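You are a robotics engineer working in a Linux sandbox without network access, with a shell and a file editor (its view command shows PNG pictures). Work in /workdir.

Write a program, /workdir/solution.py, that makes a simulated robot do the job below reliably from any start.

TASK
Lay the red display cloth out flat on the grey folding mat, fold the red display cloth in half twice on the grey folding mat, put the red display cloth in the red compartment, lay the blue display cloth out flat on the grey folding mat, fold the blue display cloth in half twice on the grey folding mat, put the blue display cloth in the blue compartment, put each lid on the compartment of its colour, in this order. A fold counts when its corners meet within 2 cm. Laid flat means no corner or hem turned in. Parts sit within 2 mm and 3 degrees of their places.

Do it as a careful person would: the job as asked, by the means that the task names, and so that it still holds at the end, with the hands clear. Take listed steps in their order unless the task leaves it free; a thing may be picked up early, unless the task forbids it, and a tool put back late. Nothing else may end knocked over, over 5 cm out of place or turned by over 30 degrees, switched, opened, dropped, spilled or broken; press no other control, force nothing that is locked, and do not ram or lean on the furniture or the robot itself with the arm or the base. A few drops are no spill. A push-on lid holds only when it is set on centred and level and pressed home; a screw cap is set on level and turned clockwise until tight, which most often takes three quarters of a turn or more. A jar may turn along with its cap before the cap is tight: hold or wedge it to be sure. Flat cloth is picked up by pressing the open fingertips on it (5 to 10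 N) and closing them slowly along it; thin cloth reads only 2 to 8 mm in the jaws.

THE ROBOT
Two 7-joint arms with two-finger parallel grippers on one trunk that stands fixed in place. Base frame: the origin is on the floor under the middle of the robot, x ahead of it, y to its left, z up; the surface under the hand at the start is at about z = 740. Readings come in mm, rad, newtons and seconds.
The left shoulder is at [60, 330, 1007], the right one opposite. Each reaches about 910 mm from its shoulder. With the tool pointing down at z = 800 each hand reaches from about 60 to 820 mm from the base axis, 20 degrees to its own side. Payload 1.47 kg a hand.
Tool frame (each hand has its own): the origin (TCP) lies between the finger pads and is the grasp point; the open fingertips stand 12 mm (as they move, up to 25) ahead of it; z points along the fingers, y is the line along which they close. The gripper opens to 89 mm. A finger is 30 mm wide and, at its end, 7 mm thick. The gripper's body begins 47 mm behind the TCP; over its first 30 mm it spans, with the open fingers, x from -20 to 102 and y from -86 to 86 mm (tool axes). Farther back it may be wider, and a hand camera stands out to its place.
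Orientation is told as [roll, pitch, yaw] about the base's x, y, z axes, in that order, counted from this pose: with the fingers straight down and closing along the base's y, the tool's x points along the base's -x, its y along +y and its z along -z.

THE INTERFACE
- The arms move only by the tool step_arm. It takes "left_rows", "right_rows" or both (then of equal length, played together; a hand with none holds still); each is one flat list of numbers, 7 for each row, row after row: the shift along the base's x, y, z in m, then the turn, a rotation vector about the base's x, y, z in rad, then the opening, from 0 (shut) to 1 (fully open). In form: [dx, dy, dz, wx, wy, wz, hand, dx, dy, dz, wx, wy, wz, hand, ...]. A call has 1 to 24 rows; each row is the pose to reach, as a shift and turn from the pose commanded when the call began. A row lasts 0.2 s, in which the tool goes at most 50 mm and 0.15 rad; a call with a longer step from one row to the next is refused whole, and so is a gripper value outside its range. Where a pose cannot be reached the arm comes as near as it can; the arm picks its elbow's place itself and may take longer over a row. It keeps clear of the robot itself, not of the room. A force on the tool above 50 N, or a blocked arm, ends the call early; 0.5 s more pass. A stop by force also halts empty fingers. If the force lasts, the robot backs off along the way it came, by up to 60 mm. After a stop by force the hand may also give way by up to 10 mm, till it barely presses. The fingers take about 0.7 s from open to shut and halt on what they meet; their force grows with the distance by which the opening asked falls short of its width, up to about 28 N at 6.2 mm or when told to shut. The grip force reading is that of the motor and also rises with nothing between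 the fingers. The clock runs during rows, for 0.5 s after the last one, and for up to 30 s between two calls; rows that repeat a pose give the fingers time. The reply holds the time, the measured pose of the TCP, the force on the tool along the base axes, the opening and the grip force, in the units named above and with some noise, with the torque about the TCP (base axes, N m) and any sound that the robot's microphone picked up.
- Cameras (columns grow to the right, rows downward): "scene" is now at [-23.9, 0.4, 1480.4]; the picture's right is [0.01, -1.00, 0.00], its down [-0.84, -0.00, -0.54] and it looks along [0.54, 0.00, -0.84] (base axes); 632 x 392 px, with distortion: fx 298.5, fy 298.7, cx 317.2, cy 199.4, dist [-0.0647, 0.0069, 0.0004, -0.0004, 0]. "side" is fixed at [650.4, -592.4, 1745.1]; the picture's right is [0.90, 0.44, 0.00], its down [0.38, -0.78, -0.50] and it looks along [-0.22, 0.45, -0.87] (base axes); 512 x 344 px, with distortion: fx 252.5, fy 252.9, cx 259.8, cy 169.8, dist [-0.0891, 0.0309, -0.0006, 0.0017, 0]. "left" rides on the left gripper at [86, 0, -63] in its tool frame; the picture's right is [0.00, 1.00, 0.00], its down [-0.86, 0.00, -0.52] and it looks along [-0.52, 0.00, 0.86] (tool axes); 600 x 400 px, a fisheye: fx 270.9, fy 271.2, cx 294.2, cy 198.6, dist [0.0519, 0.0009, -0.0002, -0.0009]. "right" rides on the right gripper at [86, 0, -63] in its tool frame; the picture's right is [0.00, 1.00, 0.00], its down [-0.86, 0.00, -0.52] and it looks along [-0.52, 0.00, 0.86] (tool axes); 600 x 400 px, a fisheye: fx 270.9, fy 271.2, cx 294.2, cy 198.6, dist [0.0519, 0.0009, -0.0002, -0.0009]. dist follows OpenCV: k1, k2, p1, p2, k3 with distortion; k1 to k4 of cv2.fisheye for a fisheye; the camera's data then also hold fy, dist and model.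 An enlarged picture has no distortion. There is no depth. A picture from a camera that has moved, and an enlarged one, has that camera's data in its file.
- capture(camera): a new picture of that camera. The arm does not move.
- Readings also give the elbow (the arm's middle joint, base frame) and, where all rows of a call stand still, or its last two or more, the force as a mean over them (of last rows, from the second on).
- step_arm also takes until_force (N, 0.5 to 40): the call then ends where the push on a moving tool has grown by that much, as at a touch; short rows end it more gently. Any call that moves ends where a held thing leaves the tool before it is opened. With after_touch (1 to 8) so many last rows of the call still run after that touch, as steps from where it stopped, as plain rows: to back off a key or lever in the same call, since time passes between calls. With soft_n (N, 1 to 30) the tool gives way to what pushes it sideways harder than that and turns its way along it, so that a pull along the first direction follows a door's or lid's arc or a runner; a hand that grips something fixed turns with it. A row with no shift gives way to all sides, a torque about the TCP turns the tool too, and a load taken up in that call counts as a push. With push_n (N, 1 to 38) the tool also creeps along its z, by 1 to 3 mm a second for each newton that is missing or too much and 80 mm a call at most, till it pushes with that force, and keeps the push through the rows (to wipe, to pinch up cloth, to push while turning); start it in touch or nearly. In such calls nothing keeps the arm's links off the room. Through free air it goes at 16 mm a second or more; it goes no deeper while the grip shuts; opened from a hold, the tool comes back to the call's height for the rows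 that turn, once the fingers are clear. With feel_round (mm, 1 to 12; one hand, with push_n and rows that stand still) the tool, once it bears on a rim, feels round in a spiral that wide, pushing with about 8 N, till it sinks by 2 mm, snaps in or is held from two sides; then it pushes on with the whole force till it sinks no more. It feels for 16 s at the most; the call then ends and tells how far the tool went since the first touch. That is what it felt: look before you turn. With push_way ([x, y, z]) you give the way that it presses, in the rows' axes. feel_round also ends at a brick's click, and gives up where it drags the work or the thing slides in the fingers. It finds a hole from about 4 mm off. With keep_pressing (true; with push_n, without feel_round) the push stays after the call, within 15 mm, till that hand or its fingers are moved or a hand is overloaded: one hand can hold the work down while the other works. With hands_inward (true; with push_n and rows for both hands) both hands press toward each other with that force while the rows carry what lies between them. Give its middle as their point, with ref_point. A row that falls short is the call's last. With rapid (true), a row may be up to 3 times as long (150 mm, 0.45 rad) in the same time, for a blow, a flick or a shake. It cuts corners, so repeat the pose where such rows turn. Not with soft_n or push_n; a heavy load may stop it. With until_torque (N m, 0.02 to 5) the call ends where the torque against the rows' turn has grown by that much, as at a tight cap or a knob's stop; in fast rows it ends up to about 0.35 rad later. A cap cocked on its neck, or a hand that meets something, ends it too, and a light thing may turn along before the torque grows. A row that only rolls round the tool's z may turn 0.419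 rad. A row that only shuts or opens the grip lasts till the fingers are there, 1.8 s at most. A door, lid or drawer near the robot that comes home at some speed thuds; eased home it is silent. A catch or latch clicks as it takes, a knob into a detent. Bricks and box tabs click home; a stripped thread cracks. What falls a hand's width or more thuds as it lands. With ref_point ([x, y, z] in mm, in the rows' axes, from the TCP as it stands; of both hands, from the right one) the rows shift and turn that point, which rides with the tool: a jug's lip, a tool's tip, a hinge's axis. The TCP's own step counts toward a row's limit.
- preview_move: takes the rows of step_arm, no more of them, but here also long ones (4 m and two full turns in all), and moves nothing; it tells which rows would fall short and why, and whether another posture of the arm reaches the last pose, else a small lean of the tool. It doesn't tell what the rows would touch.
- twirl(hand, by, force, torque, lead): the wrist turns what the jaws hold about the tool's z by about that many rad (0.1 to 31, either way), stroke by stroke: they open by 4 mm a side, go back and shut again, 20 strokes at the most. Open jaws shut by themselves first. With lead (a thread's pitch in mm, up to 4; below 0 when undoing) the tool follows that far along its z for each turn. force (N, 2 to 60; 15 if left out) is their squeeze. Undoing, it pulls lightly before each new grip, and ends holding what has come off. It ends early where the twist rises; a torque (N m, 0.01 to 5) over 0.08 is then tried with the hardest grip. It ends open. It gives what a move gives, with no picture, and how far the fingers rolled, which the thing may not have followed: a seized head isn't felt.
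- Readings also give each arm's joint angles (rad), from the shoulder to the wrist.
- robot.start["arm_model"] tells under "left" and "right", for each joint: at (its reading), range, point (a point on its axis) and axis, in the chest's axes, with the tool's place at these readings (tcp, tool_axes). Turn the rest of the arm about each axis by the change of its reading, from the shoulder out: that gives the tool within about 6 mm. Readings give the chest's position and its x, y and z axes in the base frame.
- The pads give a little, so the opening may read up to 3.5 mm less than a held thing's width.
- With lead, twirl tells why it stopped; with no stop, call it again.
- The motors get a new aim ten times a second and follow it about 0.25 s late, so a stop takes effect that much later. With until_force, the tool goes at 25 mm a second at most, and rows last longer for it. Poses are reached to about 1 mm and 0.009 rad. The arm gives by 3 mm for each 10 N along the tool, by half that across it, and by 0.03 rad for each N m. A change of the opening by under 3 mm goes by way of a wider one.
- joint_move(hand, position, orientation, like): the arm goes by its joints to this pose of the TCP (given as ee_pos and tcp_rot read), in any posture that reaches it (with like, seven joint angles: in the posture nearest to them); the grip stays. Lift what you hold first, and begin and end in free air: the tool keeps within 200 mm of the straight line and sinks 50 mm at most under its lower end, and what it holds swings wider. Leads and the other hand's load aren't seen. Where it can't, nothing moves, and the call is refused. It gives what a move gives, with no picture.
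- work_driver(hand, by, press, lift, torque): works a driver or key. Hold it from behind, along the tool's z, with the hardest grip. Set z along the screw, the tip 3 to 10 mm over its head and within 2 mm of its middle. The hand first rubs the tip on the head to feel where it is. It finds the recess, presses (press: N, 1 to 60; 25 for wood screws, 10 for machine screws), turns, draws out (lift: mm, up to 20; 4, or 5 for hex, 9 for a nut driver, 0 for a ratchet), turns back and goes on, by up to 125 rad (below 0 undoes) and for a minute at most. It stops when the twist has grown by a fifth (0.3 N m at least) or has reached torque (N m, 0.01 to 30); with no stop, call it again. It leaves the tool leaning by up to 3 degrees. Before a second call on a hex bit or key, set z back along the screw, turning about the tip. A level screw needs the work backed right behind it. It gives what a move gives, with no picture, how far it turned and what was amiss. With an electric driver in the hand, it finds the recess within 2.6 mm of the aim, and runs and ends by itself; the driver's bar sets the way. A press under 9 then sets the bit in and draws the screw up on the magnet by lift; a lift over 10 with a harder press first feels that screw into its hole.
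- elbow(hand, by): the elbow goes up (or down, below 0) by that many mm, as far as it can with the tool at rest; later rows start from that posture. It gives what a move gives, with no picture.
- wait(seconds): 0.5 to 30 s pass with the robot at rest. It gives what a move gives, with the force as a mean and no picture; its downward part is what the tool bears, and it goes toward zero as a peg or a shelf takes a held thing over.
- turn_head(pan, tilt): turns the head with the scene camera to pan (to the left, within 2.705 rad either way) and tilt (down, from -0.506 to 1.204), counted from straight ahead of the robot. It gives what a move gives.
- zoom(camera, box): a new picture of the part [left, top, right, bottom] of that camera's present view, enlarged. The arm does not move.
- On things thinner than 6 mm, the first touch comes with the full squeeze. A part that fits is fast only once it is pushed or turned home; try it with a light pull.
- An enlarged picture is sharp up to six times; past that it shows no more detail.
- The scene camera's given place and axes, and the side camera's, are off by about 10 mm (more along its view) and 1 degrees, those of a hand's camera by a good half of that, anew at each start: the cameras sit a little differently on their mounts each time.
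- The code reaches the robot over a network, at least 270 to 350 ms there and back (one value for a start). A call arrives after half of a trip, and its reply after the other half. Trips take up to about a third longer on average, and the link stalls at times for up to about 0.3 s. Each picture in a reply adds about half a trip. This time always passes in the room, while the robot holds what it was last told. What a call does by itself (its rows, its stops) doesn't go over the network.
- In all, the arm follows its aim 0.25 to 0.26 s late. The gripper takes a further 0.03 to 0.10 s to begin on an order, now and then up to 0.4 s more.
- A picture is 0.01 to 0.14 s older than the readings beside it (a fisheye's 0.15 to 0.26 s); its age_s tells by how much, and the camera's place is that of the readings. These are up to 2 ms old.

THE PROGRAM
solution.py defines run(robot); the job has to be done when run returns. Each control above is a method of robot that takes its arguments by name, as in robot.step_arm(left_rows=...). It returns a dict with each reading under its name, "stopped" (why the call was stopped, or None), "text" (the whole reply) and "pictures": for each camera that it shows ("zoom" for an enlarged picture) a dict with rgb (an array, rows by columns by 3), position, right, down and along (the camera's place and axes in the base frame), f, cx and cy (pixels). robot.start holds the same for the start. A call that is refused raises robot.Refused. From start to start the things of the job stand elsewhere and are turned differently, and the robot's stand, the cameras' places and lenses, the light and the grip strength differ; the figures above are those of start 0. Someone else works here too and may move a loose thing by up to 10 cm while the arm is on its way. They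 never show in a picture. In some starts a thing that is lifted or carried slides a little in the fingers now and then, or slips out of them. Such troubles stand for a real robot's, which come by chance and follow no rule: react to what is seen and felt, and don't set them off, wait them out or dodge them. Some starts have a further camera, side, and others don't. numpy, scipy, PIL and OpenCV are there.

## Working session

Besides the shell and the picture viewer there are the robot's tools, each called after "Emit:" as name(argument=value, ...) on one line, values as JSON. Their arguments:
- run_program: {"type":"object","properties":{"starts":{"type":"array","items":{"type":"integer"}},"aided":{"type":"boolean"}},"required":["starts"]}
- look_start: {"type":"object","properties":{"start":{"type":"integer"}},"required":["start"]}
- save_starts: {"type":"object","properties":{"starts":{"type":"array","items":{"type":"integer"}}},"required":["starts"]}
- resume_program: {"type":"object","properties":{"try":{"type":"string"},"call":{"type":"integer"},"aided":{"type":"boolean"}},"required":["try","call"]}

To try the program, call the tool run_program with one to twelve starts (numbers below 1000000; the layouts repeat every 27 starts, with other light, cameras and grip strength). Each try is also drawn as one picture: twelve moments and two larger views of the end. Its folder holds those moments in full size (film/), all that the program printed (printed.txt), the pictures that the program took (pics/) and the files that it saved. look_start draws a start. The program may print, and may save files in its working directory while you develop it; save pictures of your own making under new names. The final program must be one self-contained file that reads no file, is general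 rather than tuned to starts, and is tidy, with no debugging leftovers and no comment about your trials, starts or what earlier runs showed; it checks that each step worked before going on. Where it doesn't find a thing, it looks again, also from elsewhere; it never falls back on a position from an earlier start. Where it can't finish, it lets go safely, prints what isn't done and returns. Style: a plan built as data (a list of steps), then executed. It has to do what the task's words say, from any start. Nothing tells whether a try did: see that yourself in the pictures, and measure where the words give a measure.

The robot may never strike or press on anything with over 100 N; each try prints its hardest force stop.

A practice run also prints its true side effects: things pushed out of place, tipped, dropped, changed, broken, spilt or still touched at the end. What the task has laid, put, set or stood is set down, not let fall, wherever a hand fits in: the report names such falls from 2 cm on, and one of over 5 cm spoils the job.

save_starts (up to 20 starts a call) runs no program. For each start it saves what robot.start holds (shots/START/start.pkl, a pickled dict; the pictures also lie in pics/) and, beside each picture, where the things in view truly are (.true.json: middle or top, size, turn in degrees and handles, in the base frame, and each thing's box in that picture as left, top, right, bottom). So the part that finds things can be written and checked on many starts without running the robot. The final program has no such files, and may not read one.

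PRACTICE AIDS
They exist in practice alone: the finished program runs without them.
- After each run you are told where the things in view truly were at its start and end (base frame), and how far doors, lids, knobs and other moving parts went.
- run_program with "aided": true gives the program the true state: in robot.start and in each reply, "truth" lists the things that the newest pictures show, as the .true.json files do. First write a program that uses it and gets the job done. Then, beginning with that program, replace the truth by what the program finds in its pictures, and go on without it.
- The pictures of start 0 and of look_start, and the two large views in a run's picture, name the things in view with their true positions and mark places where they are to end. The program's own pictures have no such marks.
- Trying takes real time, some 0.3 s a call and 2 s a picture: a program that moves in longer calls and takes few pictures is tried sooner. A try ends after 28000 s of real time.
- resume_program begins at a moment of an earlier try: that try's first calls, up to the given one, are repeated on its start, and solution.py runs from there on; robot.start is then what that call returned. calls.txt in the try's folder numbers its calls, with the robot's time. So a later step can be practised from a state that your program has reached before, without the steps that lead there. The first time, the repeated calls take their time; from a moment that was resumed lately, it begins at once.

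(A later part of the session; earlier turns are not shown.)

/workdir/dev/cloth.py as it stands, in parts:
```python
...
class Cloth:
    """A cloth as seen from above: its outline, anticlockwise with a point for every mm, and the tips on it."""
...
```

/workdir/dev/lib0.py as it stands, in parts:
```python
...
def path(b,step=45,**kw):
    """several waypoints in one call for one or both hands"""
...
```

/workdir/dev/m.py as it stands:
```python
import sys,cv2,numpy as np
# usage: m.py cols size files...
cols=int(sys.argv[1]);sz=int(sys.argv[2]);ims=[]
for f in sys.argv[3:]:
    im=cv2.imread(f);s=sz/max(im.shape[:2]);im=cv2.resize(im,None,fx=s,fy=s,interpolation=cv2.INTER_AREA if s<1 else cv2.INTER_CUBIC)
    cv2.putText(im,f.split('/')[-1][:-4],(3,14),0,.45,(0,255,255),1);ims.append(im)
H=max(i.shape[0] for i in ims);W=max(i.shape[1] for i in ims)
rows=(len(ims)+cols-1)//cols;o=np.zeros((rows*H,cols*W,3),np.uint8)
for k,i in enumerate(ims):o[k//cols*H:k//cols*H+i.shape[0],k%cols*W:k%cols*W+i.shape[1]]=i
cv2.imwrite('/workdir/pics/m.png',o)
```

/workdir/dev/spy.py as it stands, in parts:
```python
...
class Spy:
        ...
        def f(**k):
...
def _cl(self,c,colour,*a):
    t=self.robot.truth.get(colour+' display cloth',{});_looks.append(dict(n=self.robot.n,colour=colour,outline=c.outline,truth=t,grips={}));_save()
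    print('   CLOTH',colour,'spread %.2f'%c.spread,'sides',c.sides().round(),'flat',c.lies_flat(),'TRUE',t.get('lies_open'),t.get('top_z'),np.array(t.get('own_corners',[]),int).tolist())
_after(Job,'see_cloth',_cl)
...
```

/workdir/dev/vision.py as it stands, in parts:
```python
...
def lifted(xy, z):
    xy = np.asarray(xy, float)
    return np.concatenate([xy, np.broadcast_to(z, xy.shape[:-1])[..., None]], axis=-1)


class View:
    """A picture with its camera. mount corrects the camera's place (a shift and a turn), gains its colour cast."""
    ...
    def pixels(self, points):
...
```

Emit:
run_program(starts=[0,2,4,5,6,14], aided=true)

```text
start 0: the program ran to its end; ended at 108 s after 59 calls; force stops 0; side effects: none; picture: runs/007_start0/film.png
truly, at the start (base frame, mm): red display cloth middle [363.0, 347.0, 761.0], its own corners [[402.0, 351.0, 743.0], [421.0, 288.0, 744.0], [406.0, 251.0, 743.0], [281.0, 377.0, 742.0]], 24% lying open; grey folding mat top [440.0, 86.0, 742.0], turned -90.0 degrees; red compartment top [337.0, -197.0, 746.0], turned -90.0 degrees; blue display cloth middle [593.0, 396.0, 760.0], its own corners [[571.0, 419.0, 741.0], [584.0, 476.0, 759.0], [686.0, 464.0, 745.0], [531.0, 369.0, 760.0]], 22% lying open; blue compartment top [513.0, -197.0, 746.0], turned -90.0 degrees; red box lid middle [592.0, -411.0, 756.0], turned 166.0 degrees; blue box lid middle [346.0, -426.0, 756.0], turned -175.0 degrees; cloth box middle [425.0, -197.0, 762.0], turned -90.0 degrees
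truly, at the end (base frame, mm): red display cloth middle [363.0, 347.0, 761.0], its own corners [[402.0, 351.0, 743.0], [421.0, 288.0, 744.0], [406.0, 251.0, 743.0], [281.0, 377.0, 742.0]], 24% lying open; grey folding mat top [440.0, 86.0, 742.0], turned -90.0 degrees; red compartment top [337.0, -197.0, 746.0], turned -90.0 degrees; blue display cloth middle [593.0, 396.0, 760.0], its own corners [[571.0, 419.0, 741.0], [584.0, 476.0, 759.0], [686.0, 464.0, 745.0], [531.0, 369.0, 760.0]], 22% lying open; blue compartment top [513.0, -197.0, 746.0], turned -90.0 degrees; red box lid middle [552.0, -482.0, 756.0], turned 167.0 degrees; blue box lid middle [512.0, -197.0, 794.0], turned 180.0 degrees; cloth box middle [425.0, -197.0, 762.0], turned -90.0 degrees

start 2: the program ran to its end; ended at 83 s after 50 calls; force stops 0; side effects: none; picture: runs/007_start2/film.png
truly, at the start (base frame, mm): red display cloth middle [585.0, 423.0, 760.0], its own corners [[606.0, 408.0, 741.0], [622.0, 351.0, 760.0], [584.0, 317.0, 741.0], [546.0, 505.0, 741.0]], 21% lying open; grey folding mat top [640.0, 86.0, 742.0], turned -90.0 degrees; red compartment top [537.0, -197.0, 746.0], turned -90.0 degrees; blue display cloth middle [784.0, 397.0, 758.0], its own corners [[757.0, 434.0, 742.0], [774.0, 485.0, 758.0], [900.0, 467.0, 741.0], [766.0, 307.0, 742.0]], 31% lying open; blue compartment top [713.0, -197.0, 746.0], turned -90.0 degrees; red box lid middle [824.0, -422.0, 756.0], turned -76.0 degrees; blue box lid middle [568.0, -455.0, 756.0], turned -102.0 degrees; cloth box middle [625.0, -197.0, 762.0], turned -90.0 degrees
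truly, at the end (base frame, mm): red display cloth middle [585.0, 423.0, 760.0], its own corners [[606.0, 408.0, 741.0], [622.0, 351.0, 760.0], [584.0, 317.0, 741.0], [546.0, 505.0, 741.0]], 21% lying open; grey folding mat top [640.0, 86.0, 742.0], turned -90.0 degrees; red compartment top [537.0, -197.0, 746.0], turned -90.0 degrees; blue display cloth middle [784.0, 397.0, 758.0], its own corners [[757.0, 434.0, 742.0], [774.0, 485.0, 758.0], [900.0, 467.0, 741.0], [766.0, 307.0, 742.0]], 31% lying open; blue compartment top [713.0, -197.0, 746.0], turned -90.0 degrees; red box lid middle [827.0, -421.0, 756.0], turned -75.0 degrees; blue box lid middle [568.0, -455.0, 756.0], turned -102.0 degrees; cloth box middle [625.0, -197.0, 762.0], turned -90.0 degrees

start 4: the program ran to its end; ended at 95 s after 43 calls; force stops 0; side effects: none; picture: runs/007_start4/film.png
truly, at the start (base frame, mm): red display cloth middle [428.0, 343.0, 761.0], its own corners [[455.0, 323.0, 741.0], [434.0, 263.0, 758.0], [375.0, 241.0, 744.0], [394.0, 419.0, 742.0]], 24% lying open; grey folding mat top [490.0, 86.0, 742.0], turned -90.0 degrees; red compartment top [387.0, -197.0, 746.0], turned -90.0 degrees; blue display cloth middle [621.0, 428.0, 761.0], its own corners [[603.0, 453.0, 742.0], [625.0, 504.0, 753.0], [720.0, 486.0, 741.0], [545.0, 415.0, 741.0]], 22% lying open; blue compartment top [563.0, -197.0, 746.0], turned -90.0 degrees; red box lid middle [598.0, -419.0, 756.0], turned 156.0 degrees; blue box lid middle [378.0, -419.0, 756.0], turned -90.0 degrees; cloth box middle [475.0, -197.0, 762.0], turned -90.0 degrees
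truly, at the end (base frame, mm): red display cloth middle [485.0, 78.0, 745.0], its own corners [[392.0, 180.0, 743.0], [367.0, -55.0, 748.0], [622.0, -40.0, 743.0], [596.0, 217.0, 743.0]], 95% lying open; grey folding mat top [490.0, 86.0, 742.0], turned -90.0 degrees; red compartment top [387.0, -197.0, 746.0], turned -90.0 degrees; blue display cloth middle [621.0, 428.0, 761.0], its own corners [[603.0, 453.0, 742.0], [625.0, 504.0, 753.0], [720.0, 486.0, 741.0], [545.0, 415.0, 741.0]], 22% lying open; blue compartment top [563.0, -197.0, 746.0], turned -90.0 degrees; red box lid middle [598.0, -419.0, 756.0], turned 156.0 degrees; blue box lid middle [378.0, -419.0, 756.0], turned -90.0 degrees; cloth box middle [475.0, -197.0, 762.0], turned -90.0 degrees

start 5: the program ran to its end; ended at 178 s after 84 calls; force stops 0; side effects: display cloth red is still touched; picture: runs/007_start5/film.png
truly, at the start (base frame, mm): red display cloth middle [469.0, 235.0, 756.0], its own corners [[495.0, 223.0, 742.0], [491.0, 168.0, 749.0], [411.0, 131.0, 748.0], [556.0, 242.0, 741.0]], 25% lying open; grey folding mat top [490.0, -64.0, 742.0], turned -90.0 degrees; red compartment top [387.0, -347.0, 746.0], turned -90.0 degrees; blue display cloth middle [595.0, 196.0, 758.0], its own corners [[572.0, 228.0, 743.0], [578.0, 295.0, 762.0], [622.0, 293.0, 749.0], [649.0, 104.0, 743.0]], 28% lying open; blue compartment top [563.0, -347.0, 746.0], turned -90.0 degrees; red box lid middle [762.0, -580.0, 756.0], turned -136.0 degrees; blue box lid middle [466.0, -611.0, 756.0], turned 5.0 degrees; cloth box middle [475.0, -347.0, 762.0], turned -90.0 degrees
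truly, at the end (base frame, mm): red display cloth middle [391.0, 223.0, 756.0], its own corners [[447.0, 159.0, 741.0], [359.0, 181.0, 741.0], [452.0, 196.0, 749.0], [445.0, 209.0, 741.0]], 20% lying open; grey folding mat top [490.0, -64.0, 742.0], turned -90.0 degrees; red compartment top [387.0, -347.0, 746.0], turned -90.0 degrees; blue display cloth middle [595.0, 195.0, 758.0], its own corners [[572.0, 228.0, 742.0], [576.0, 294.0, 762.0], [617.0, 292.0, 745.0], [649.0, 104.0, 743.0]], 28% lying open; blue compartment top [563.0, -347.0, 746.0], turned -90.0 degrees; red box lid middle [762.0, -580.0, 756.0], turned -136.0 degrees; blue box lid middle [466.0, -611.0, 756.0], turned 5.0 degrees; cloth box middle [475.0, -347.0, 762.0], turned -90.0 degrees

start 6: the program ran to its end; ended at 174 s after 87 calls; force stops 0; side effects: none; picture: runs/007_start6/film.png
truly, at the start (base frame, mm): red display cloth middle [502.0, 316.0, 763.0], its own corners [[526.0, 314.0, 742.0], [557.0, 274.0, 752.0], [484.0, 218.0, 741.0], [514.0, 385.0, 811.0]], 17% lying open; grey folding mat top [590.0, 36.0, 742.0], turned -90.0 degrees; red compartment top [487.0, -247.0, 746.0], turned -90.0 degrees; blue display cloth middle [655.0, 340.0, 757.0], its own corners [[626.0, 366.0, 741.0], [628.0, 425.0, 755.0], [673.0, 426.0, 749.0], [633.0, 243.0, 755.0]], 26% lying open; blue compartment top [663.0, -247.0, 746.0], turned -90.0 degrees; red box lid middle [741.0, -482.0, 756.0], turned 63.0 degrees; blue box lid middle [488.0, -485.0, 756.0], turned -117.0 degrees; cloth box middle [575.0, -247.0, 762.0], turned -90.0 degrees
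truly, at the end (base frame, mm): red display cloth middle [465.0, 32.0, 748.0], its own corners [[453.0, 210.0, 741.0], [558.0, 54.0, 743.0], [441.0, -140.0, 741.0], [572.0, -2.0, 753.0]], 44% lying open; grey folding mat top [590.0, 36.0, 742.0], turned -90.0 degrees; red compartment top [487.0, -247.0, 746.0], turned -90.0 degrees; blue display cloth middle [655.0, 340.0, 757.0], its own corners [[626.0, 366.0, 741.0], [628.0, 425.0, 755.0], [673.0, 426.0, 749.0], [633.0, 243.0, 755.0]], 26% lying open; blue compartment top [663.0, -247.0, 746.0], turned -90.0 degrees; red box lid middle [741.0, -482.0, 756.0], turned 63.0 degrees; blue box lid middle [488.0, -485.0, 756.0], turned -117.0 degrees; cloth box middle [575.0, -247.0, 762.0], turned -90.0 degrees

start 14: the program ran to its end; ended at 184 s after 87 calls; force stops 0; side effects: display cloth red is still touched; picture: runs/007_start14/film.png
truly, at the start (base frame, mm): red display cloth middle [364.0, 158.0, 758.0], its own corners [[410.0, 174.0, 743.0], [441.0, 124.0, 753.0], [321.0, 41.0, 744.0], [348.0, 232.0, 761.0]], 27% lying open; grey folding mat top [440.0, -114.0, 742.0], turned -90.0 degrees; red compartment top [337.0, -397.0, 746.0], turned -90.0 degrees; blue display cloth middle [606.0, 197.0, 759.0], its own corners [[587.0, 214.0, 742.0], [613.0, 260.0, 742.0], [709.0, 243.0, 743.0], [636.0, 126.0, 741.0]], 22% lying open; blue compartment top [513.0, -397.0, 746.0], turned -90.0 degrees; red box lid middle [589.0, -642.0, 756.0], turned -169.0 degrees; blue box lid middle [351.0, -633.0, 756.0], turned -167.0 degrees; cloth box middle [425.0, -397.0, 762.0], turned -90.0 degrees
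truly, at the end (base frame, mm): red display cloth middle [354.0, 149.0, 753.0], its own corners [[399.0, 157.0, 760.0], [339.0, 147.0, 743.0], [352.0, 156.0, 742.0], [370.0, 128.0, 741.0]], 20% lying open; grey folding mat top [440.0, -114.0, 742.0], turned -90.0 degrees; red compartment top [337.0, -397.0, 746.0], turned -90.0 degrees; blue display cloth middle [606.0, 197.0, 759.0], its own corners [[587.0, 214.0, 742.0], [613.0, 260.0, 742.0], [709.0, 243.0, 743.0], [636.0, 126.0, 741.0]], 22% lying open; blue compartment top [513.0, -397.0, 746.0], turned -90.0 degrees; red box lid middle [589.0, -642.0, 756.0], turned -169.0 degrees; blue box lid middle [351.0, -633.0, 756.0], turned -167.0 degrees; cloth box middle [425.0, -397.0, 762.0], turned -90.0 degrees
```

```bash
cd /workdir; cut -c1-230 runs/007_start0/log.txt; tail -n 25 runs/007_start2/log.txt | cut -c1-200; grep -h -E "CAL|HEIGHT" runs/007_start*/log.txt
```

```text
#1 survey  r2 t2.9 | L n10 [480.1,398.8,1065.7] F[0,0,0] w88.8 g0 j-0.2,1.4,-1.8 | R n10 [479.4,-400.1,1067.5] F[0,-1,0] w88.8 g0 j-0.1,1.4,-1.9
#2 head_views<survey capture['scene'] r2 t
#3 survey zoom['scene'] r3 t
#4 look_down<survey  r5 t6.5 | L n7 [489.2,127.4,1066.3] F[-1,0,0] w88.8 g0 j0.3,1.6,-2.3 | R n7 [435.9,-307.6,965.5] F[0,0,0] w88.8 g0 j-0.1,1.1,-1.7
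#5 look_down<survey zoom['left'] r6 t
#6 look_down<survey  r8 t11.2 | L n16 [382.9,128.0,1065.8] F[1,0,0] w88.8 g0 j-0.1,1.1,0.1 | R n16 [436.0,-307.6,965.5] F[0,0,0] w88.8 g0 j-0.1,1.1,-1.7
#7 look_down<survey zoom['left'] r10 t
#8 look_down<survey  r12 t15.8 | L n15 [429.4,28.4,1065.8] F[0,0,0] w88.8 g0 j-0.2,1.6,2.3 | R n15 [435.9,-307.5,965.6] F[0,0,0] w88.8 g0 j-0.1,1.1,-1.7
#9 look_down<survey zoom['left'] r13 t
#10 look_down<survey  r14 t19.6 | L n10 [434.9,495.5,964.6] F[-1,0,-1] w88.8 g0 j-0.1,1.1,1.1 | R n10 [488.9,62.4,1065.9] F[0,0,0] w88.8 g0 j0.2,1.7,-2.2
#11 look_down<survey zoom['right'] r16 t
#12 look_down<survey  r18 t24.2 | L n15 [435.4,495.1,964.6] F[0,0,0] w88.8 g0 j-0.1,1.1,1.1 | R n15 [393.2,45.3,1065.8] F[0,0,1] w88.8 g0 j-0.0,1.0,0.0
#13 look_down<survey zoom['right'] r19 t
#14 look_down<survey  r21 t28.9 | L n16 [435.3,495.1,964.6] F[0,0,0] w88.8 g0 j-0.1,1.1,1.1 | R n16 [399.9,139.4,1066.8] F[0,1,1] w88.8 g0 j-0.2,1.7,2.2
#15 look_down<survey zoom['right'] r22 t
   CAL err [-1.6 -0.3] 0.0 [0.99 0.99 0.99 0.99 0.99 0.99 0.99] {'scene': [0.1, -2.1, 11.8, 2.2, -6.6, -11.8], 'right': [-0.1, -5.4, -0.4, 4.5, 4.9, -2.9], 'left': [-1.8, -0.7, -2.4, 3.2, -5.8, 2.4], 'side': [0.0, 0.0, 0.0, 0.0, 0
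#16 survey  r26 t33.3 | L n10 [418.8,171.9,784.1] F[0,1,0] w29.9 g0 j0.0,0.5,1.8 | R n10 [419.9,-23.2,779.8] F[1,0,1] w30.0 g0 j0.1,0.6,2.0
#17 survey [3] r27 t36.1 | L n15 [419.0,171.0,767.0] F[0,0,1] w29.9 g0 j0.0,0.5,1.8 !! stopped in row 10 (left hand): the force on the tool changed by as much as was asked; the commanded pose now lies on the row's line,as far alon
#18 survey  r28 t37.2 | L n1 [420.9,171.5,779.0] F[-1,0,1] w29.9 g0 j0.0,0.5,1.8
#19 survey [3] r29 t40.0 | R n15 [419.4,-23.3,767.0] F[0,0,1] w30.0 g0 j0.1,0.6,2.0 !! stopped in row 10 (right hand): the force on the tool changed by as much as was asked; the commanded pose now lies on the row's line,as far alo
#20 survey  r30 t41.0 | R n1 [419.8,-18.8,778.7] F[0,0,0] w30.0 g0 j0.1,0.6,2.0
   HEIGHT {'left': -1.0439479706831207, 'right': -1.1326743031349906}
#21 see_box<put_lid  r32 t44.6 | L n13 [440.5,336.4,1095.3] F[1,0,0] w88.4 g0 j-0.1,1.5,1.5 | R n13 [440.5,-465.3,1097.7] F[0,-1,0] w88.7 g0 j-0.2,1.5,1.3
#22 head_views<overviews turn_head[0.19,1.03] r33 t46.1
#23 head_views<overviews capture['scene'] r33 t
#24 look_down<see_box  r35 t49.6 | L n8 [427.0,202.4,965.1] F[0,0,-1] w88.4 g0 j-0.0,1.1,1.8 | R n8 [423.7,-137.5,1035.0] F[0,0,-1] w88.7 g0 j-0.2,1.5,2.2
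#25 look_down<see_box zoom['right'] r36 t
   BOX err [-1.3  0. ] -0.0
#26 head_views<overviews capture['scene'] r37 t
#27 look_down<see_lid  r39 t54.1 | L n12 [480.6,201.4,965.4] F[0,-1,0] w88.4 g0 j-0.0,1.1,1.7 | R n12 [525.2,-402.3,955.1] F[0,0,0] w88.7 g0 j-0.3,0.7,0.2
#28 look_down<see_lid zoom['right'] r40 t
   LID err [-1.5  0.1] -0.1
#29 put_lid  r41 t56.6 | R n4 [589.2,-410.6,812.6] F[0,0,1] w60.1 g0 j0.5,0.8,-0.3
#30 put_lid capture['right'] r44 t
#31 put_lid  r46 t60.8 | R n8 [590.5,-411.5,780.9] F[0,0,0] w0.1 g22 j0.5,0.8,-0.4
#32 put_lid capture['right'] r47 t
#33 put_lid  r50 t65.4 | R n16 [335.5,-195.1,831.8] F[1,0,0] w0.1 g22 j-0.3,0.7,0.6
#34 put_lid capture['right'] r51 t
#35 put_lid zoom['scene'] r52 t
#36 put_lid  r53 t67.7 | R n1 [337.2,-197.3,830.9] F[0,-1,-1] w0.1 g22 j-0.3,0.7,0.6
#37 put_lid [4] r55 t71.8 | R n16 [337.3,-199.2,807.3] F[-1,0,1] w0.1 g22 j-0.3,0.6,0.5
#38 put_lid capture['right'] r56 t
#39 put_lid  r58 t75.7 | R n8 [337.0,-198.2,858.5] F[0,-1,0] w44.8 g0 j-0.3,0.8,0.6
#40 look_down<see_box  r60 t79.0 | L n12 [424.7,204.2,966.0] F[0,0,0] w88.4 g0 j-0.0,1.1,1.8 | R n12 [425.5,-264.1,1037.0] F[0,0,0] w88.4 g0 j-0.4,1.3,-1.0
#41 look_down<see_box zoom['right'] r63 t
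   BOX err [-1.1 -0.1] -0.0
   RESULT {'name': 'red box lid', 'centre': [552.0, -482.0, 756.0], 'size': [173.0, 173.0, 32.0], 'yaw': 167.0, 'tilt': 0, 'foot_top_z': [740.0, 772.0]} {'name': 'cloth box', 'centre': [425.0, -197.0, 762.0], 'size': [176.0, 352.0
#42 look_down<see_box  r63 t80.6 | L n1 [424.9,204.3,966.0] F[1,0,0] w88.4 g0 j-0.0,1.1,1.8 | R n1 [425.5,-264.1,1036.9] F[0,0,0] w88.4 g0 j-0.4,1.3,-1.0
#43 look_down<see_box zoom['right'] r64 t
   BOX err [-1.1  0.1] 0.0
#44 head_views<overviews capture['scene'] r65 t
#45 look_down<see_lid  r67 t85.7 | L n15 [401.1,201.0,965.8] F[0,-1,0] w88.4 g0 j-0.0,1.1,1.8 | R n15 [340.5,-427.0,975.0] F[1,0,0] w88.4 g0 j-0.4,1.3,0.4
#46 look_down<see_lid zoom['right'] r69 t
   LID err [-0.6 -0.8] 0.2
#47 put_lid  r70 t88.1 | R n4 [346.1,-430.4,814.5] F[-1,0,0] w59.5 g0 j-0.6,0.7,0.4
#48 put_lid capture['right'] r71 t
#49 put_lid  r73 t92.1 | R n8 [345.9,-425.8,780.9] F[0,-1,0] w25.6 g28 j-0.5,0.5,0.3
#50 put_lid capture['right'] r74 t
#51 put_lid  r76 t96.3 | R n14 [512.8,-195.4,836.0] F[0,0,-3] w25.6 g28 j0.2,0.7,0.5
#52 put_lid capture['right'] r78 t
#53 put_lid zoom['scene'] r78 t
#54 put_lid  r79 t98.5 | R n1 [511.3,-197.5,829.0] F[0,0,-1] w25.6 g28 j0.2,0.7,0.5
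#55 put_lid [4] r81 t101.1 | R n16 [512.1,-197.4,819.0] F[0,1,0] w25.6 g28 j0.3,0.7,0.5 !! stopped in row 8 (right hand): the force on the tool changed by as much as was asked; the commanded pose now lies on the row's line,as far 
#56 put_lid capture['right'] r82 t
#57 put_lid  r84 t104.6 | R n8 [511.1,-197.8,870.4] F[0,0,0] w45.0 g0 j0.1,0.8,0.6
#58 look_down<see_box  r85 t107.5 | L n10 [426.2,204.3,965.5] F[0,0,0] w88.4 g0 j-0.0,1.1,1.8 | R n10 [423.5,-130.4,1036.5] F[0,0,0] w88.6 g0 j-0.3,1.5,2.3
#59 look_down<see_box zoom['right'] r86 t
   BOX err [-1.2  0.1] -0.0
   RESULT {'name': 'blue box lid', 'centre': [512.0, -197.0, 794.0], 'size': [173.0, 173.0, 32.0], 'yaw': 180.0, 'tilt': 0, 'foot_top_z': [778.0, 810.0]} {'name': 'cloth box', 'centre': [425.0, -197.0, 762.0], 'size': [176.0, 352.
#38 head_views<overviews turn_head[-0.32,0.85] r51 t66.1
#39 head_views<overviews capture['scene'] r52 t
#40 head_views<overviews turn_head[0.13,0.55] r53 t68.2
#41 head_views<overviews capture['scene'] r53 t
#42 look_down<overviews  r55 t70.7 | L n6 [479.2,200.3,963.9] F[0,0,-1] w88.2 g0 j-0.1,1.1,1.8 | R n6 [593.7,-374.9,1104.1] F[0,0,0] w88.4 g0 j0.5,1.3,0.6
#43 look_down<overviews capture['right'] r56 t
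#44 look_down<see_lid  r58 t73.7 | L n8 [479.2,200.0,964.0] F[0,0,-1] w88.2 g0 j-0.1,1.1,1.8 | R n8 [759.8,-413.5,952.5] F[1,0,0] w88.4 g0 j0.7,1.1,-0.4
#45 look_down<see_lid zoom['right'] r61 t
   LID err [ 0.5 -1.2] 1.4
#46 put_lid  r62 t75.9 | R n4 [818.2,-423.4,812.6] F[0,0,-1] w60.4 g0 j0.8,1.1,-0.3
#47 put_lid capture['right'] r64 t
#48 put_lid  r65 t79.8 | R n8 [818.2,-422.0,785.5] F[0,0,-1] w25.0 g22 j0.8,1.0,-0.3
#49 put_lid capture['right'] r67 t
#50 put_lid  r68 t82.5 | R n17 [753.2,-374.5,861.0] F[-2,1,2] w0.1 g18 j0.8,0.9,-0.3 !! stopped in row 8 (right hand): the held thing left the tool; the commanded pose is now the measured one
Traceback (most recent call last):
  File "solution.py", line 1090, in run
    j.put_lid(c);print('   RESULT',r.truth[c+' box lid'],r.truth['cloth box'])
    ~~~~~~~~~^^^
  File "solution.py", line 996, in put_lid
    arms.move({hand: up}, {hand: above}, {hand: above.but(z=BOX_TOP + LID_THICKNESS + 14)}, speed=150)
    ~~~~~~~~~^^^^^^^^^^^^^^^^^^^^^^^^^^^^^^^^^^^^^^^^^^^^^^^^^^^^^^^^^^^^^^^^^^^^^^^^^^^^^^^^^^^^^^^^^
  File "solution.py", line 237, in move
    raise Setback(f"a move ended early: {trouble}")
<run_path>.Setback: a move ended early: stopped in row 8 (right hand): the held thing left the tool; the commanded pose is now the measured one

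   CAL err [-1.6 -0.3] 0.0 [0.99 0.99 0.99 0.99 0.99 0.99 0.99] {'scene': [0.1, -2.1, 11.8, 2.2, -6.6, -11.8], 'right': [-0.1, -5.4, -0.4, 4.5, 4.9, -2.9], 'left': [-1.8, -0.7, -2.4, 3.2, -5.8, 2.4], 'side': [0.0, 0.0, 0.0, 0.0, 0.0, 0.0]}
   HEIGHT {'left': -1.0439479706831207, 'right': -1.1326743031349906}
   CAL err [ 0.3 -0.1] 1.6 [0.98 0.98 0.98 0.98 0.98 0.98 0.98] {'scene': [9.2, 6.0, 6.6, -19.1, -0.3, 16.8], 'right': [-7.1, 0.6, 2.5, -8.3, 5.2, 19.9], 'left': [0.7, -0.3, -8.3, -6.8, -9.4, 20.3], 'side': [0.0, 0.0, 0.0, 0.0, 0.0, 0.0]}
   HEIGHT {'left': -0.9888307055044834, 'right': -1.0448829325866882}
   CAL err [ 0.6 -1.8] 1.3 [1.   0.96 1.   1.   0.95 1.   1.  ] {'scene': [20.0, 2.3, 24.3, 8.5, 21.5, 8.2], 'right': [-5.0, 8.4, 6.5, -5.2, -6.2, 27.3], 'left': [2.0, 4.2, -6.0, 0.7, -8.7, 27.4], 'side': [0.0, 0.0, 0.0, 0.0, 0.0, 0.0]}
   HEIGHT {'left': -1.2000000000000455, 'right': -1.1000000000000227}
   CAL err [ 0.6 -0.9] 1.9 [0.99 0.99 0.99 0.99 0.99 0.99 0.99] {'scene': [16.8, -10.2, 23.0, -6.0, 17.4, 43.0], 'right': [1.2, 5.8, -5.2, 0.5, -15.9, 35.9], 'left': [0.1, -2.6, -3.0, -1.4, -7.4, 43.7], 'side': [0.0, 0.0, 0.0, 0.0, 0.0, 0.0]}
   HEIGHT {'left': -1.1000000000000227, 'right': -1.2000000000000455}
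   CAL err [ 1.  -0.8] 0.1 [0.97 0.96 0.95 0.96 0.96 0.96 0.96] {'scene': [3.6, -3.9, 16.3, 0.5, 5.2, 14.1], 'right': [-2.8, -1.9, -2.1, 9.5, 11.6, 4.3], 'left': [1.6, 2.0, 0.8, 7.7, 7.3, 8.4], 'side': [0.0, 0.0, 0.0, 0.0, 0.0, 0.0]}
   HEIGHT {'left': -1.1299479800176186, 'right': -1.5439479706843713}
   CAL err [0.8 1.4] -0.6 [1.   1.   1.   1.   1.   0.99 1.  ] {'scene': [-9.9, 5.0, 4.6, -6.6, -6.0, -9.8], 'right': [0.4, 6.3, -1.9, 0.7, 11.0, -13.9], 'left': [-4.7, -1.8, -11.5, 9.2, 4.9, -12.0], 'side': [0.0, 0.0, 0.0, 0.0, 0.0, 0.0]}
   HEIGHT {'left': -1.2738958628049204, 'right': -1.2000000000000455}
```

```bash
cd /workdir; cat > dev/looks.py <<'EOF'
import pickle,json,glob,time,sys,os
exec(''.join(open(f'/workdir/dev/{n}.py').read() for n in('head','motion','vision','cloth')))
# looks.py size cols rundirs...   (run:lo-hi limits the call numbers)
sz,cols=int(sys.argv[1]),int(sys.argv[2]);ims=[]
def load(f):
    o=pickle.load(open(f,'rb'));p=o['pic'];p['rgb']=np.ascontiguousarray(cv2.imread(f[:-3]+'png')[:,:,::-1]);return o,View(p,o['mount'],o['gains'])
for d in sys.argv[3:]:
    d,_,rng=d.partition(':');lo,hi=map(int,rng.split('-')) if rng else (0,9999)
    if not os.path.exists(d+'/looks.pkl'): continue
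    for L in pickle.load(open(d+'/looks.pkl','rb')):
        if not lo<=L['n']<=hi: continue
        o,v=load(d+'/p%03d.pkl'%L['n']);c=(L['outline'].min(0)+L['outline'].max(0))/2;H=max(100,np.ptp(L['outline'],axis=0).max()/2+15) if os.environ.get('FIT') else 185;g=2*H/sz
        k=(np.arange(sz)-sz/2)*g;xy=np.stack([np.tile((c[0]-k)[:,None],(1,sz)),np.tile(c[1]-k,(sz,1))],-1)
        im=cv2.remap(cv2.GaussianBlur(v.picture['rgb'],(0,0),max(.3,g*.4))[:,:,::-1].copy(),v.pixels(lifted(xy,743)).astype(np.float32),None,1)
        P=lambda q:(int(round((c[1]-q[1])/g+sz/2)),int(round((c[0]-q[0])/g+sz/2)))
        for q in L['truth'].get('own_corners',[]): cv2.circle(im,P(q),2,(0,255,0) if q[2]<747 else (255,255,255),-1)
        for h,(q,n,*_) in L['grips'].items():
            cv2.line(im,P(q),P(q+20*n),(0,255,255) if h=='left' else (255,255,0),2)
            if 'widths' in L and h in L['widths']: cv2.putText(im,'%.1f'%L['widths'][h],tuple(np.clip(np.add(P(q+42*n),(-10,4)),(0,24),sz-24).tolist()),0,.4,(255,255,255),1)
        cv2.putText(im,'%s:%d %.2f/%s'%(d.split('start')[-1],L['n'],Cloth(L['outline']).spread,L['truth'].get('lies_open','')),(3,13),0,.45,(0,0,0),1)
        ims.append(im)
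    if not os.environ.get('PACK'): ims+=[ims[0]*0]*(-len(ims)%cols)
ims+=[ims[0]*0]*(-len(ims)%cols)
cv2.imwrite('/workdir/pics/m.png',np.vstack([np.hstack(ims[i:i+cols]) for i in range(0,len(ims),cols)]))
EOF
python3 dev/m.py 3 500 runs/007_start0/p0{48,50,53}.png runs/007_start2/p0{47,49}.png runs/007_start0/p059.png; cp pics/m.png pics/m1.png
python3 dev/looks.py 220 7 runs/007_start{4,5,6,14}; sed -n '23,200p' runs/007_start4/log.txt | cut -c1-220; sed -n '23,70p' runs/007_start5/log.txt | cut -c1-220
```

```text
#21 search_cloth<see_cloth  r32 t45.3 | L n11 [479.6,486.2,1094.9] F[0,0,0] w88.7 g0 j-0.2,1.5,1.2 | R n11 [479.9,-315.0,1093.5] F[1,0,-1] w88.6 g0 j-0.2,1.5,1.6
#22 head_views<overviews turn_head[0.17,0.98] r33 t46.8
#23 head_views<overviews capture['scene'] r34 t
#24 look_down<see_cloth  r35 t50.0 | L n5 [409.2,275.3,1065.2] F[0,0,1] w88.7 g0 j-0.4,1.5,1.9 | R n5 [421.0,-200.0,964.2] F[0,0,0] w88.6 g0 j-0.2,1.1,1.9
#25 look_down<see_cloth zoom['left'] r36 t
   CLOTH red spread 0.25 sides [ 90. 156. 144. 140.] flat False TRUE 0.24 801.0 [[455, 323, 741], [434, 263, 758], [375, 241, 744], [394, 419, 742]]
#26 pinch<lay_flat  r39 t53.8 | L n8 [437.3,276.3,778.8] F[-1,0,0] w31.9 g0 j0.1,0.4,2.0
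#27 pinch<lay_flat  r44 t56.2 | L n8 [450.3,282.3,766.5] F[-3,0,10] w2.2 g11 j0.2,0.4,1.9
#28 pinch<lay_flat  r46 t57.5 | L n2 [455.4,284.2,785.9] F[-1,0,0] w2.2 g11 j0.1,0.5,1.9
#29 drag_out<lay_flat  r54 t61.7 | L n17 [419.8,343.7,1141.6] F[0,0,0] w2.2 g10 j-0.4,1.7,0.4
#30 drag_out<lay_flat  r63 t65.2 | L n13 [451.6,-26.9,775.7] F[0,0,0] w2.2 g11 j0.3,0.8,0.6
Trying again: the hands would meet.
#31 let_go<lay_flat  r65 t66.2 | L n1 [450.9,-27.5,775.6] F[0,0,0] w2.2 g11 j0.3,0.8,0.6
#32 let_go<lay_flat  r67 t67.3 | L n1 [450.9,-27.5,775.6] F[0,-2,0] w2.2 g11 j0.3,0.8,0.6
#33 let_go<lay_flat  r69 t68.7 | L n3 [451.8,-28.2,781.2] F[1,0,0] w44.8 g0 j0.3,0.8,0.6 | R n3 [421.2,-200.2,967.5] F[0,1,-1] w88.6 g0 j-0.2,1.1,1.9
#34 look_down<see_cloth  r72 t71.5 | L n9 [369.4,150.6,1064.6] F[0,0,0] w88.9 g0 j-0.6,1.3,1.1 | R n9 [435.4,-245.3,963.9] F[0,0,0] w88.6 g0 j-0.2,1.1,1.8
#35 look_down<see_cloth zoom['left'] r73 t
   CLOTH red spread 0.62 sides [303.  64. 229. 245.] flat False TRUE 0.59 770.0 [[347, 186, 743], [443, -29, 759], [408, 178, 758], [553, 289, 741]]
#36 pinch<lay_flat  r76 t76.5 | L n17 [353.5,168.6,783.3] F[0,1,0] w32.0 g0 j-0.2,0.4,2.6 | R n17 [450.8,-25.7,781.3] F[0,0,0] w32.4 g0 j0.2,0.6,1.6
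#37 pinch<lay_flat  r81 t79.0 | L n8 [370.5,172.0,768.0] F[-1,-1,8] w2.1 g11 j-0.1,0.3,2.5 | R n8 [465.9,-18.9,767.9] F[-2,-1,6] w1.7 g26 j0.3,0.6,1.5
#38 pinch<lay_flat  r83 t80.2 | L n2 [376.0,176.3,787.1] F[0,0,-1] w1.5 g10 j-0.1,0.4,2.5 | R n2 [470.9,-16.8,787.3] F[0,0,1] w1.7 g25 j0.2,0.6,1.6
#39 spread_out<lay_flat  r90 t82.9 | L n9 [474.8,178.2,1046.1] F[0,0,0] w1.5 g10 j-0.1,1.3,2.0 | R n9 [481.6,-30.1,1046.4] F[0,0,-1] w1.7 g25 j0.1,1.4,2.1
#40 spread_out<lay_flat [2.5] r93 t84.5 | L n18 [473.7,184.4,1045.7] F[-1,-2,0] w1.5 g10 j-0.1,1.3,2.0 | R n18 [480.4,-36.1,1046.4] F[0,2,-1] w1.7 g25 j0.1,1.3,2.1 !! stopped in row 4 (left hand): the force on the tool c
#41 spread_out<lay_flat  r105 t89.7 | L n18 [354.6,176.1,770.9] F[0,1,0] w1.5 g10 j0.6,-0.5,2.1 | R n18 [362.5,-36.5,771.5] F[0,0,0] w1.7 g25 j-0.4,-0.1,3.1
#42 release<spread_out  r108 t91.9 | L n6 [321.7,174.9,807.6] F[0,0,1] w40.1 g0 j1.5,-0.3,1.3 | R n6 [329.7,-36.7,807.3] F[0,0,0] w40.4 g0 j-0.1,0.1,2.8
#43 look_down<see_cloth  r110 t94.6 | L n10 [400.8,68.6,1002.6] F[0,0,0] w75.2 g0 j2.0,-1.7,-0.2 | R n10 [426.5,-242.5,941.2] F[0,-1,0] w75.1 g0 j0.4,0.9,1.5 !! left hand out of reach,approached as far as the arm can: ro
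Traceback (most recent call last):
  File "solution.py", line 1092, in run
    for f in (j.lay_flat,j.fold_once,j.fold_again,j.stow): f('red')
                                                           ~^^^^^^^
  File "solution.py", line 840, in lay_flat
    cloth = self.see_cloth(colour, near)
  File "solution.py", line 1057, in _new
    r=old(self,*a,**k)
  File "solution.py", line 742, in see_cloth
    view = self.look_down(near, radius)
  File "solution.py", line 697, in look_down
    arms.travel({hand: arms.vantage(hand, xy, height, facing), OTHER[hand]: arms.aside(OTHER[hand], xy)})
    ~~~~~~~~~~~^^^^^^^^^^^^^^^^^^^^^^^^^^^^^^^^^^^^^^^^^^^^^^^^^^^^^^^^^^^^^^^^^^^^^^^^^^^^^^^^^^^^^^^^^^
  File "solution.py", line 249, in travel
    raise Setback(f"a move ended early: {trouble}")
<run_path>.Setback: a move ended early: out of reach

   HEIGHT {'left': -1.1299479800176186, 'right': -1.5439479706843713}
#22 search_cloth<see_cloth  r35 t46.5 | L n11 [478.5,339.3,1097.1] F[0,-1,0] w88.6 g0 j-0.1,1.5,1.5 | R n11 [480.3,-465.2,1093.1] F[1,0,0] w88.8 g0 j-0.3,1.5,1.4
#23 head_views<overviews turn_head[-0.13,0.98] r35 t47.9
#24 head_views<overviews capture['scene'] r36 t
#25 look_down<see_cloth  r38 t50.9 | L n7 [464.5,169.7,1066.6] F[0,0,0] w88.6 g0 j-0.3,1.5,2.0 | R n7 [479.3,-197.3,963.8] F[-1,-1,0] w88.8 g0 j-0.1,1.1,1.8
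#26 look_down<see_cloth zoom['left'] r39 t
   CLOTH red spread 0.25 sides [ 42. 181. 105. 174.] flat False TRUE 0.25 788.0 [[495, 223, 742], [491, 168, 749], [411, 131, 748], [556, 242, 741]]
#27 pinch<lay_flat  r40 t54.2 | L n9 [423.6,148.2,783.3] F[1,0,1] w32.4 g0 j0.1,0.6,1.1
#28 pinch<lay_flat  r45 t56.6 | L n8 [417.1,148.9,766.0] F[2,-3,9] w1.7 g28 j0.1,0.5,1.1
#29 pinch<lay_flat  r48 t57.9 | L n2 [410.6,156.0,783.0] F[0,-1,0] w0.2 g28 j0.1,0.6,1.1
Trying again: the cloth is not in the fingers.
#30 let_go<lay_flat  r51 t59.4 | L n3 [410.5,154.9,786.3] F[0,-1,0] w45.2 g0 j0.0,0.6,1.1 | R n3 [477.9,-199.1,966.3] F[0,1,0] w88.8 g0 j-0.1,1.1,1.8
#31 look_down<see_cloth  r52 t61.9 | L n8 [390.3,146.6,1065.2] F[0,1,1] w88.8 g0 j-0.4,1.3,1.5 | R n8 [439.2,-206.5,964.6] F[0,0,0] w88.8 g0 j-0.2,1.1,1.9
#32 look_down<see_cloth zoom['left'] r54 t
   CLOTH red spread 0.25 sides [ 29. 180. 109. 174.] flat False TRUE 0.25 788.0 [[495, 223, 742], [491, 168, 749], [401, 142, 741], [556, 241, 741]]
#33 pinch<lay_flat  r55 t65.1 | L n8 [416.8,149.5,779.0] F[0,0,0] w32.3 g0 j0.1,0.6,0.9
#34 pinch<lay_flat  r60 t67.6 | L n8 [414.6,161.6,765.9] F[1,-1,9] w3.3 g5 j0.1,0.5,0.9
#35 pinch<lay_flat  r63 t69.3 | L n2 [407.8,169.3,784.9] F[0,1,1] w2.1 g28 j0.0,0.6,0.9
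#36 drag_out<lay_flat  r72 t72.3 | L n10 [433.3,195.0,1138.9] F[0,1,-1] w2.1 g28 j-0.1,1.6,0.5
Trying again: the hands would meet.
#37 let_go<lay_flat  r77 t74.3 | L n6 [429.9,192.5,857.2] F[-1,0,0] w2.1 g28 j-0.1,0.7,0.5
#38 let_go<lay_flat  r82 t76.8 | L n8 [432.1,192.9,774.0] F[0,1,0] w2.1 g28 j0.2,0.5,0.3
#39 let_go<lay_flat  r86 t78.2 | L n3 [431.9,192.0,776.5] F[0,0,0] w45.1 g0 j0.2,0.5,0.3 | R n3 [439.6,-206.6,968.2] F[0,-1,0] w88.8 g0 j-0.2,1.1,1.9
#40 look_down<see_cloth  r89 t80.5 | L n7 [384.7,209.1,1068.9] F[-1,-1,0] w88.8 g0 j-0.4,1.2,0.8 | R n7 [451.2,-199.8,964.1] F[0,0,0] w88.8 g0 j-0.2,1.1,1.9
#41 look_down<see_cloth zoom['left'] r90 t
   CLOTH red spread 0.20 sides [ 69. 111. 123. 113.] flat False TRUE 0.2 794.0 [[481, 152, 741], [498, 182, 745], [413, 188, 755], [416, 177, 741]]
#42 pinch<lay_flat  r93 t84.9 | L n14 [521.2,217.3,778.9] F[-1,0,0] w31.7 g0 j0.5,0.8,-1.6
#43 pinch<lay_flat  r97 t87.4 | L n8 [508.9,216.6,767.1] F[3,0,7] w3.2 g8 j0.6,0.7,-1.6
#44 pinch<lay_flat  r100 t88.8 | L n2 [499.4,215.9,784.3] F[1,-1,0] w3.1 g7 j0.5,0.7,-1.5
#45 drag_out<lay_flat  r110 t92.7 | L n15 [432.1,194.8,1140.9] F[0,0,-1] w3.1 g6 j-0.2,1.6,0.6
Trying again: the hands would meet.
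#46 let_go<lay_flat  r116 t94.8 | L n6 [430.8,195.7,861.9] F[0,0,-1] w3.1 g6 j-0.1,0.8,0.5
#47 let_go<lay_flat  r121 t97.4 | L n8 [431.1,194.1,776.3] F[1,0,4] w3.1 g6 j0.3,0.5,0.2
#48 let_go<lay_flat  r125 t98.8 | L n3 [430.8,194.7,777.2] F[-1,0,1] w45.2 g0 j0.3,0.5,0.2 | R n3 [451.2,-199.7,967.3] F[0,1,0] w88.8 g0 j-0.2,1.1,1.9
#49 look_down<see_cloth  r128 t101.1 | L n7 [387.9,178.2,1063.5] F[1,1,1] w88.2 g0 j-0.5,1.2,0.9 | R n7 [454.7,-219.0,964.8] F[0,0,0] w88.8 g0 j-0.2,1.1,1.9
#50 look_down<see_cloth zoom['left'] r129 t
   CLOTH red spread 0.28 sides [110. 163.  79. 117.] flat False TRUE 0.27 785.0 [[397, 180, 741], [440, 226, 741], [427, 132, 741], [422, 170, 746]]
#51 pinch<lay_flat  r131 t104.2 | L n8 [462.7,274.1,782.3] F[1,0,0] w32.1 g0 j0.4,0.5,0.7
#52 pinch<lay_flat  r136 t106.8 | L n8 [475.7,260.9,766.6] F[-5,2,18] w2.8 g14 j0.5,0.5,0.6
#53 pinch<lay_flat  r139 t108.0 | L n2 [481.1,256.3,782.3] F[0,0,1] w2.1 g11 j0.4,0.5,0.7
#54 drag_out<lay_flat  r147 t111.3 | L n12 [431.8,192.9,1139.4] F[-1,0,0] w2.1 g10 j-0.2,1.6,0.6
Trying again: the hands would meet.
#55 let_go<lay_flat  r152 t113.4 | L n6 [431.1,196.7,856.7] F[1,-1,0] w2.1 g11 j-0.2,0.8,0.5
#56 let_go<lay_flat  r159 t115.9 | L n8 [431.4,193.1,772.1] F[1,1,2] w2.1 g11 j0.4,0.5,0.1
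#57 let_go<lay_flat  r163 t117.3 | L n3 [430.9,193.0,774.7] F[0,0,0] w45.1 g0 j0.4,0.5,0.1 | R n3 [453.1,-219.0,968.8] F[0,0,0] w88.8 g0 j-0.2,1.1,1.9
#58 look_down<see_cloth  r167 t119.6 | L n7 [385.0,189.8,1064.5] F[0,0,0] w88.6 g0 j-0.5,1.3,0.9 | R n7 [450.5,-206.7,965.0] F[1,0,0] w88.8 g0 j-0.2,1.1,1.9
#59 look_down<see_cloth zoom['left'] r168 t
   CLOTH red spread 0.21 sides [ 90.  95. 112. 132.] flat False TRUE 0.21 783.0 [[390, 196, 747], [443, 197, 756], [476, 122, 741], [406, 192, 745]]
```

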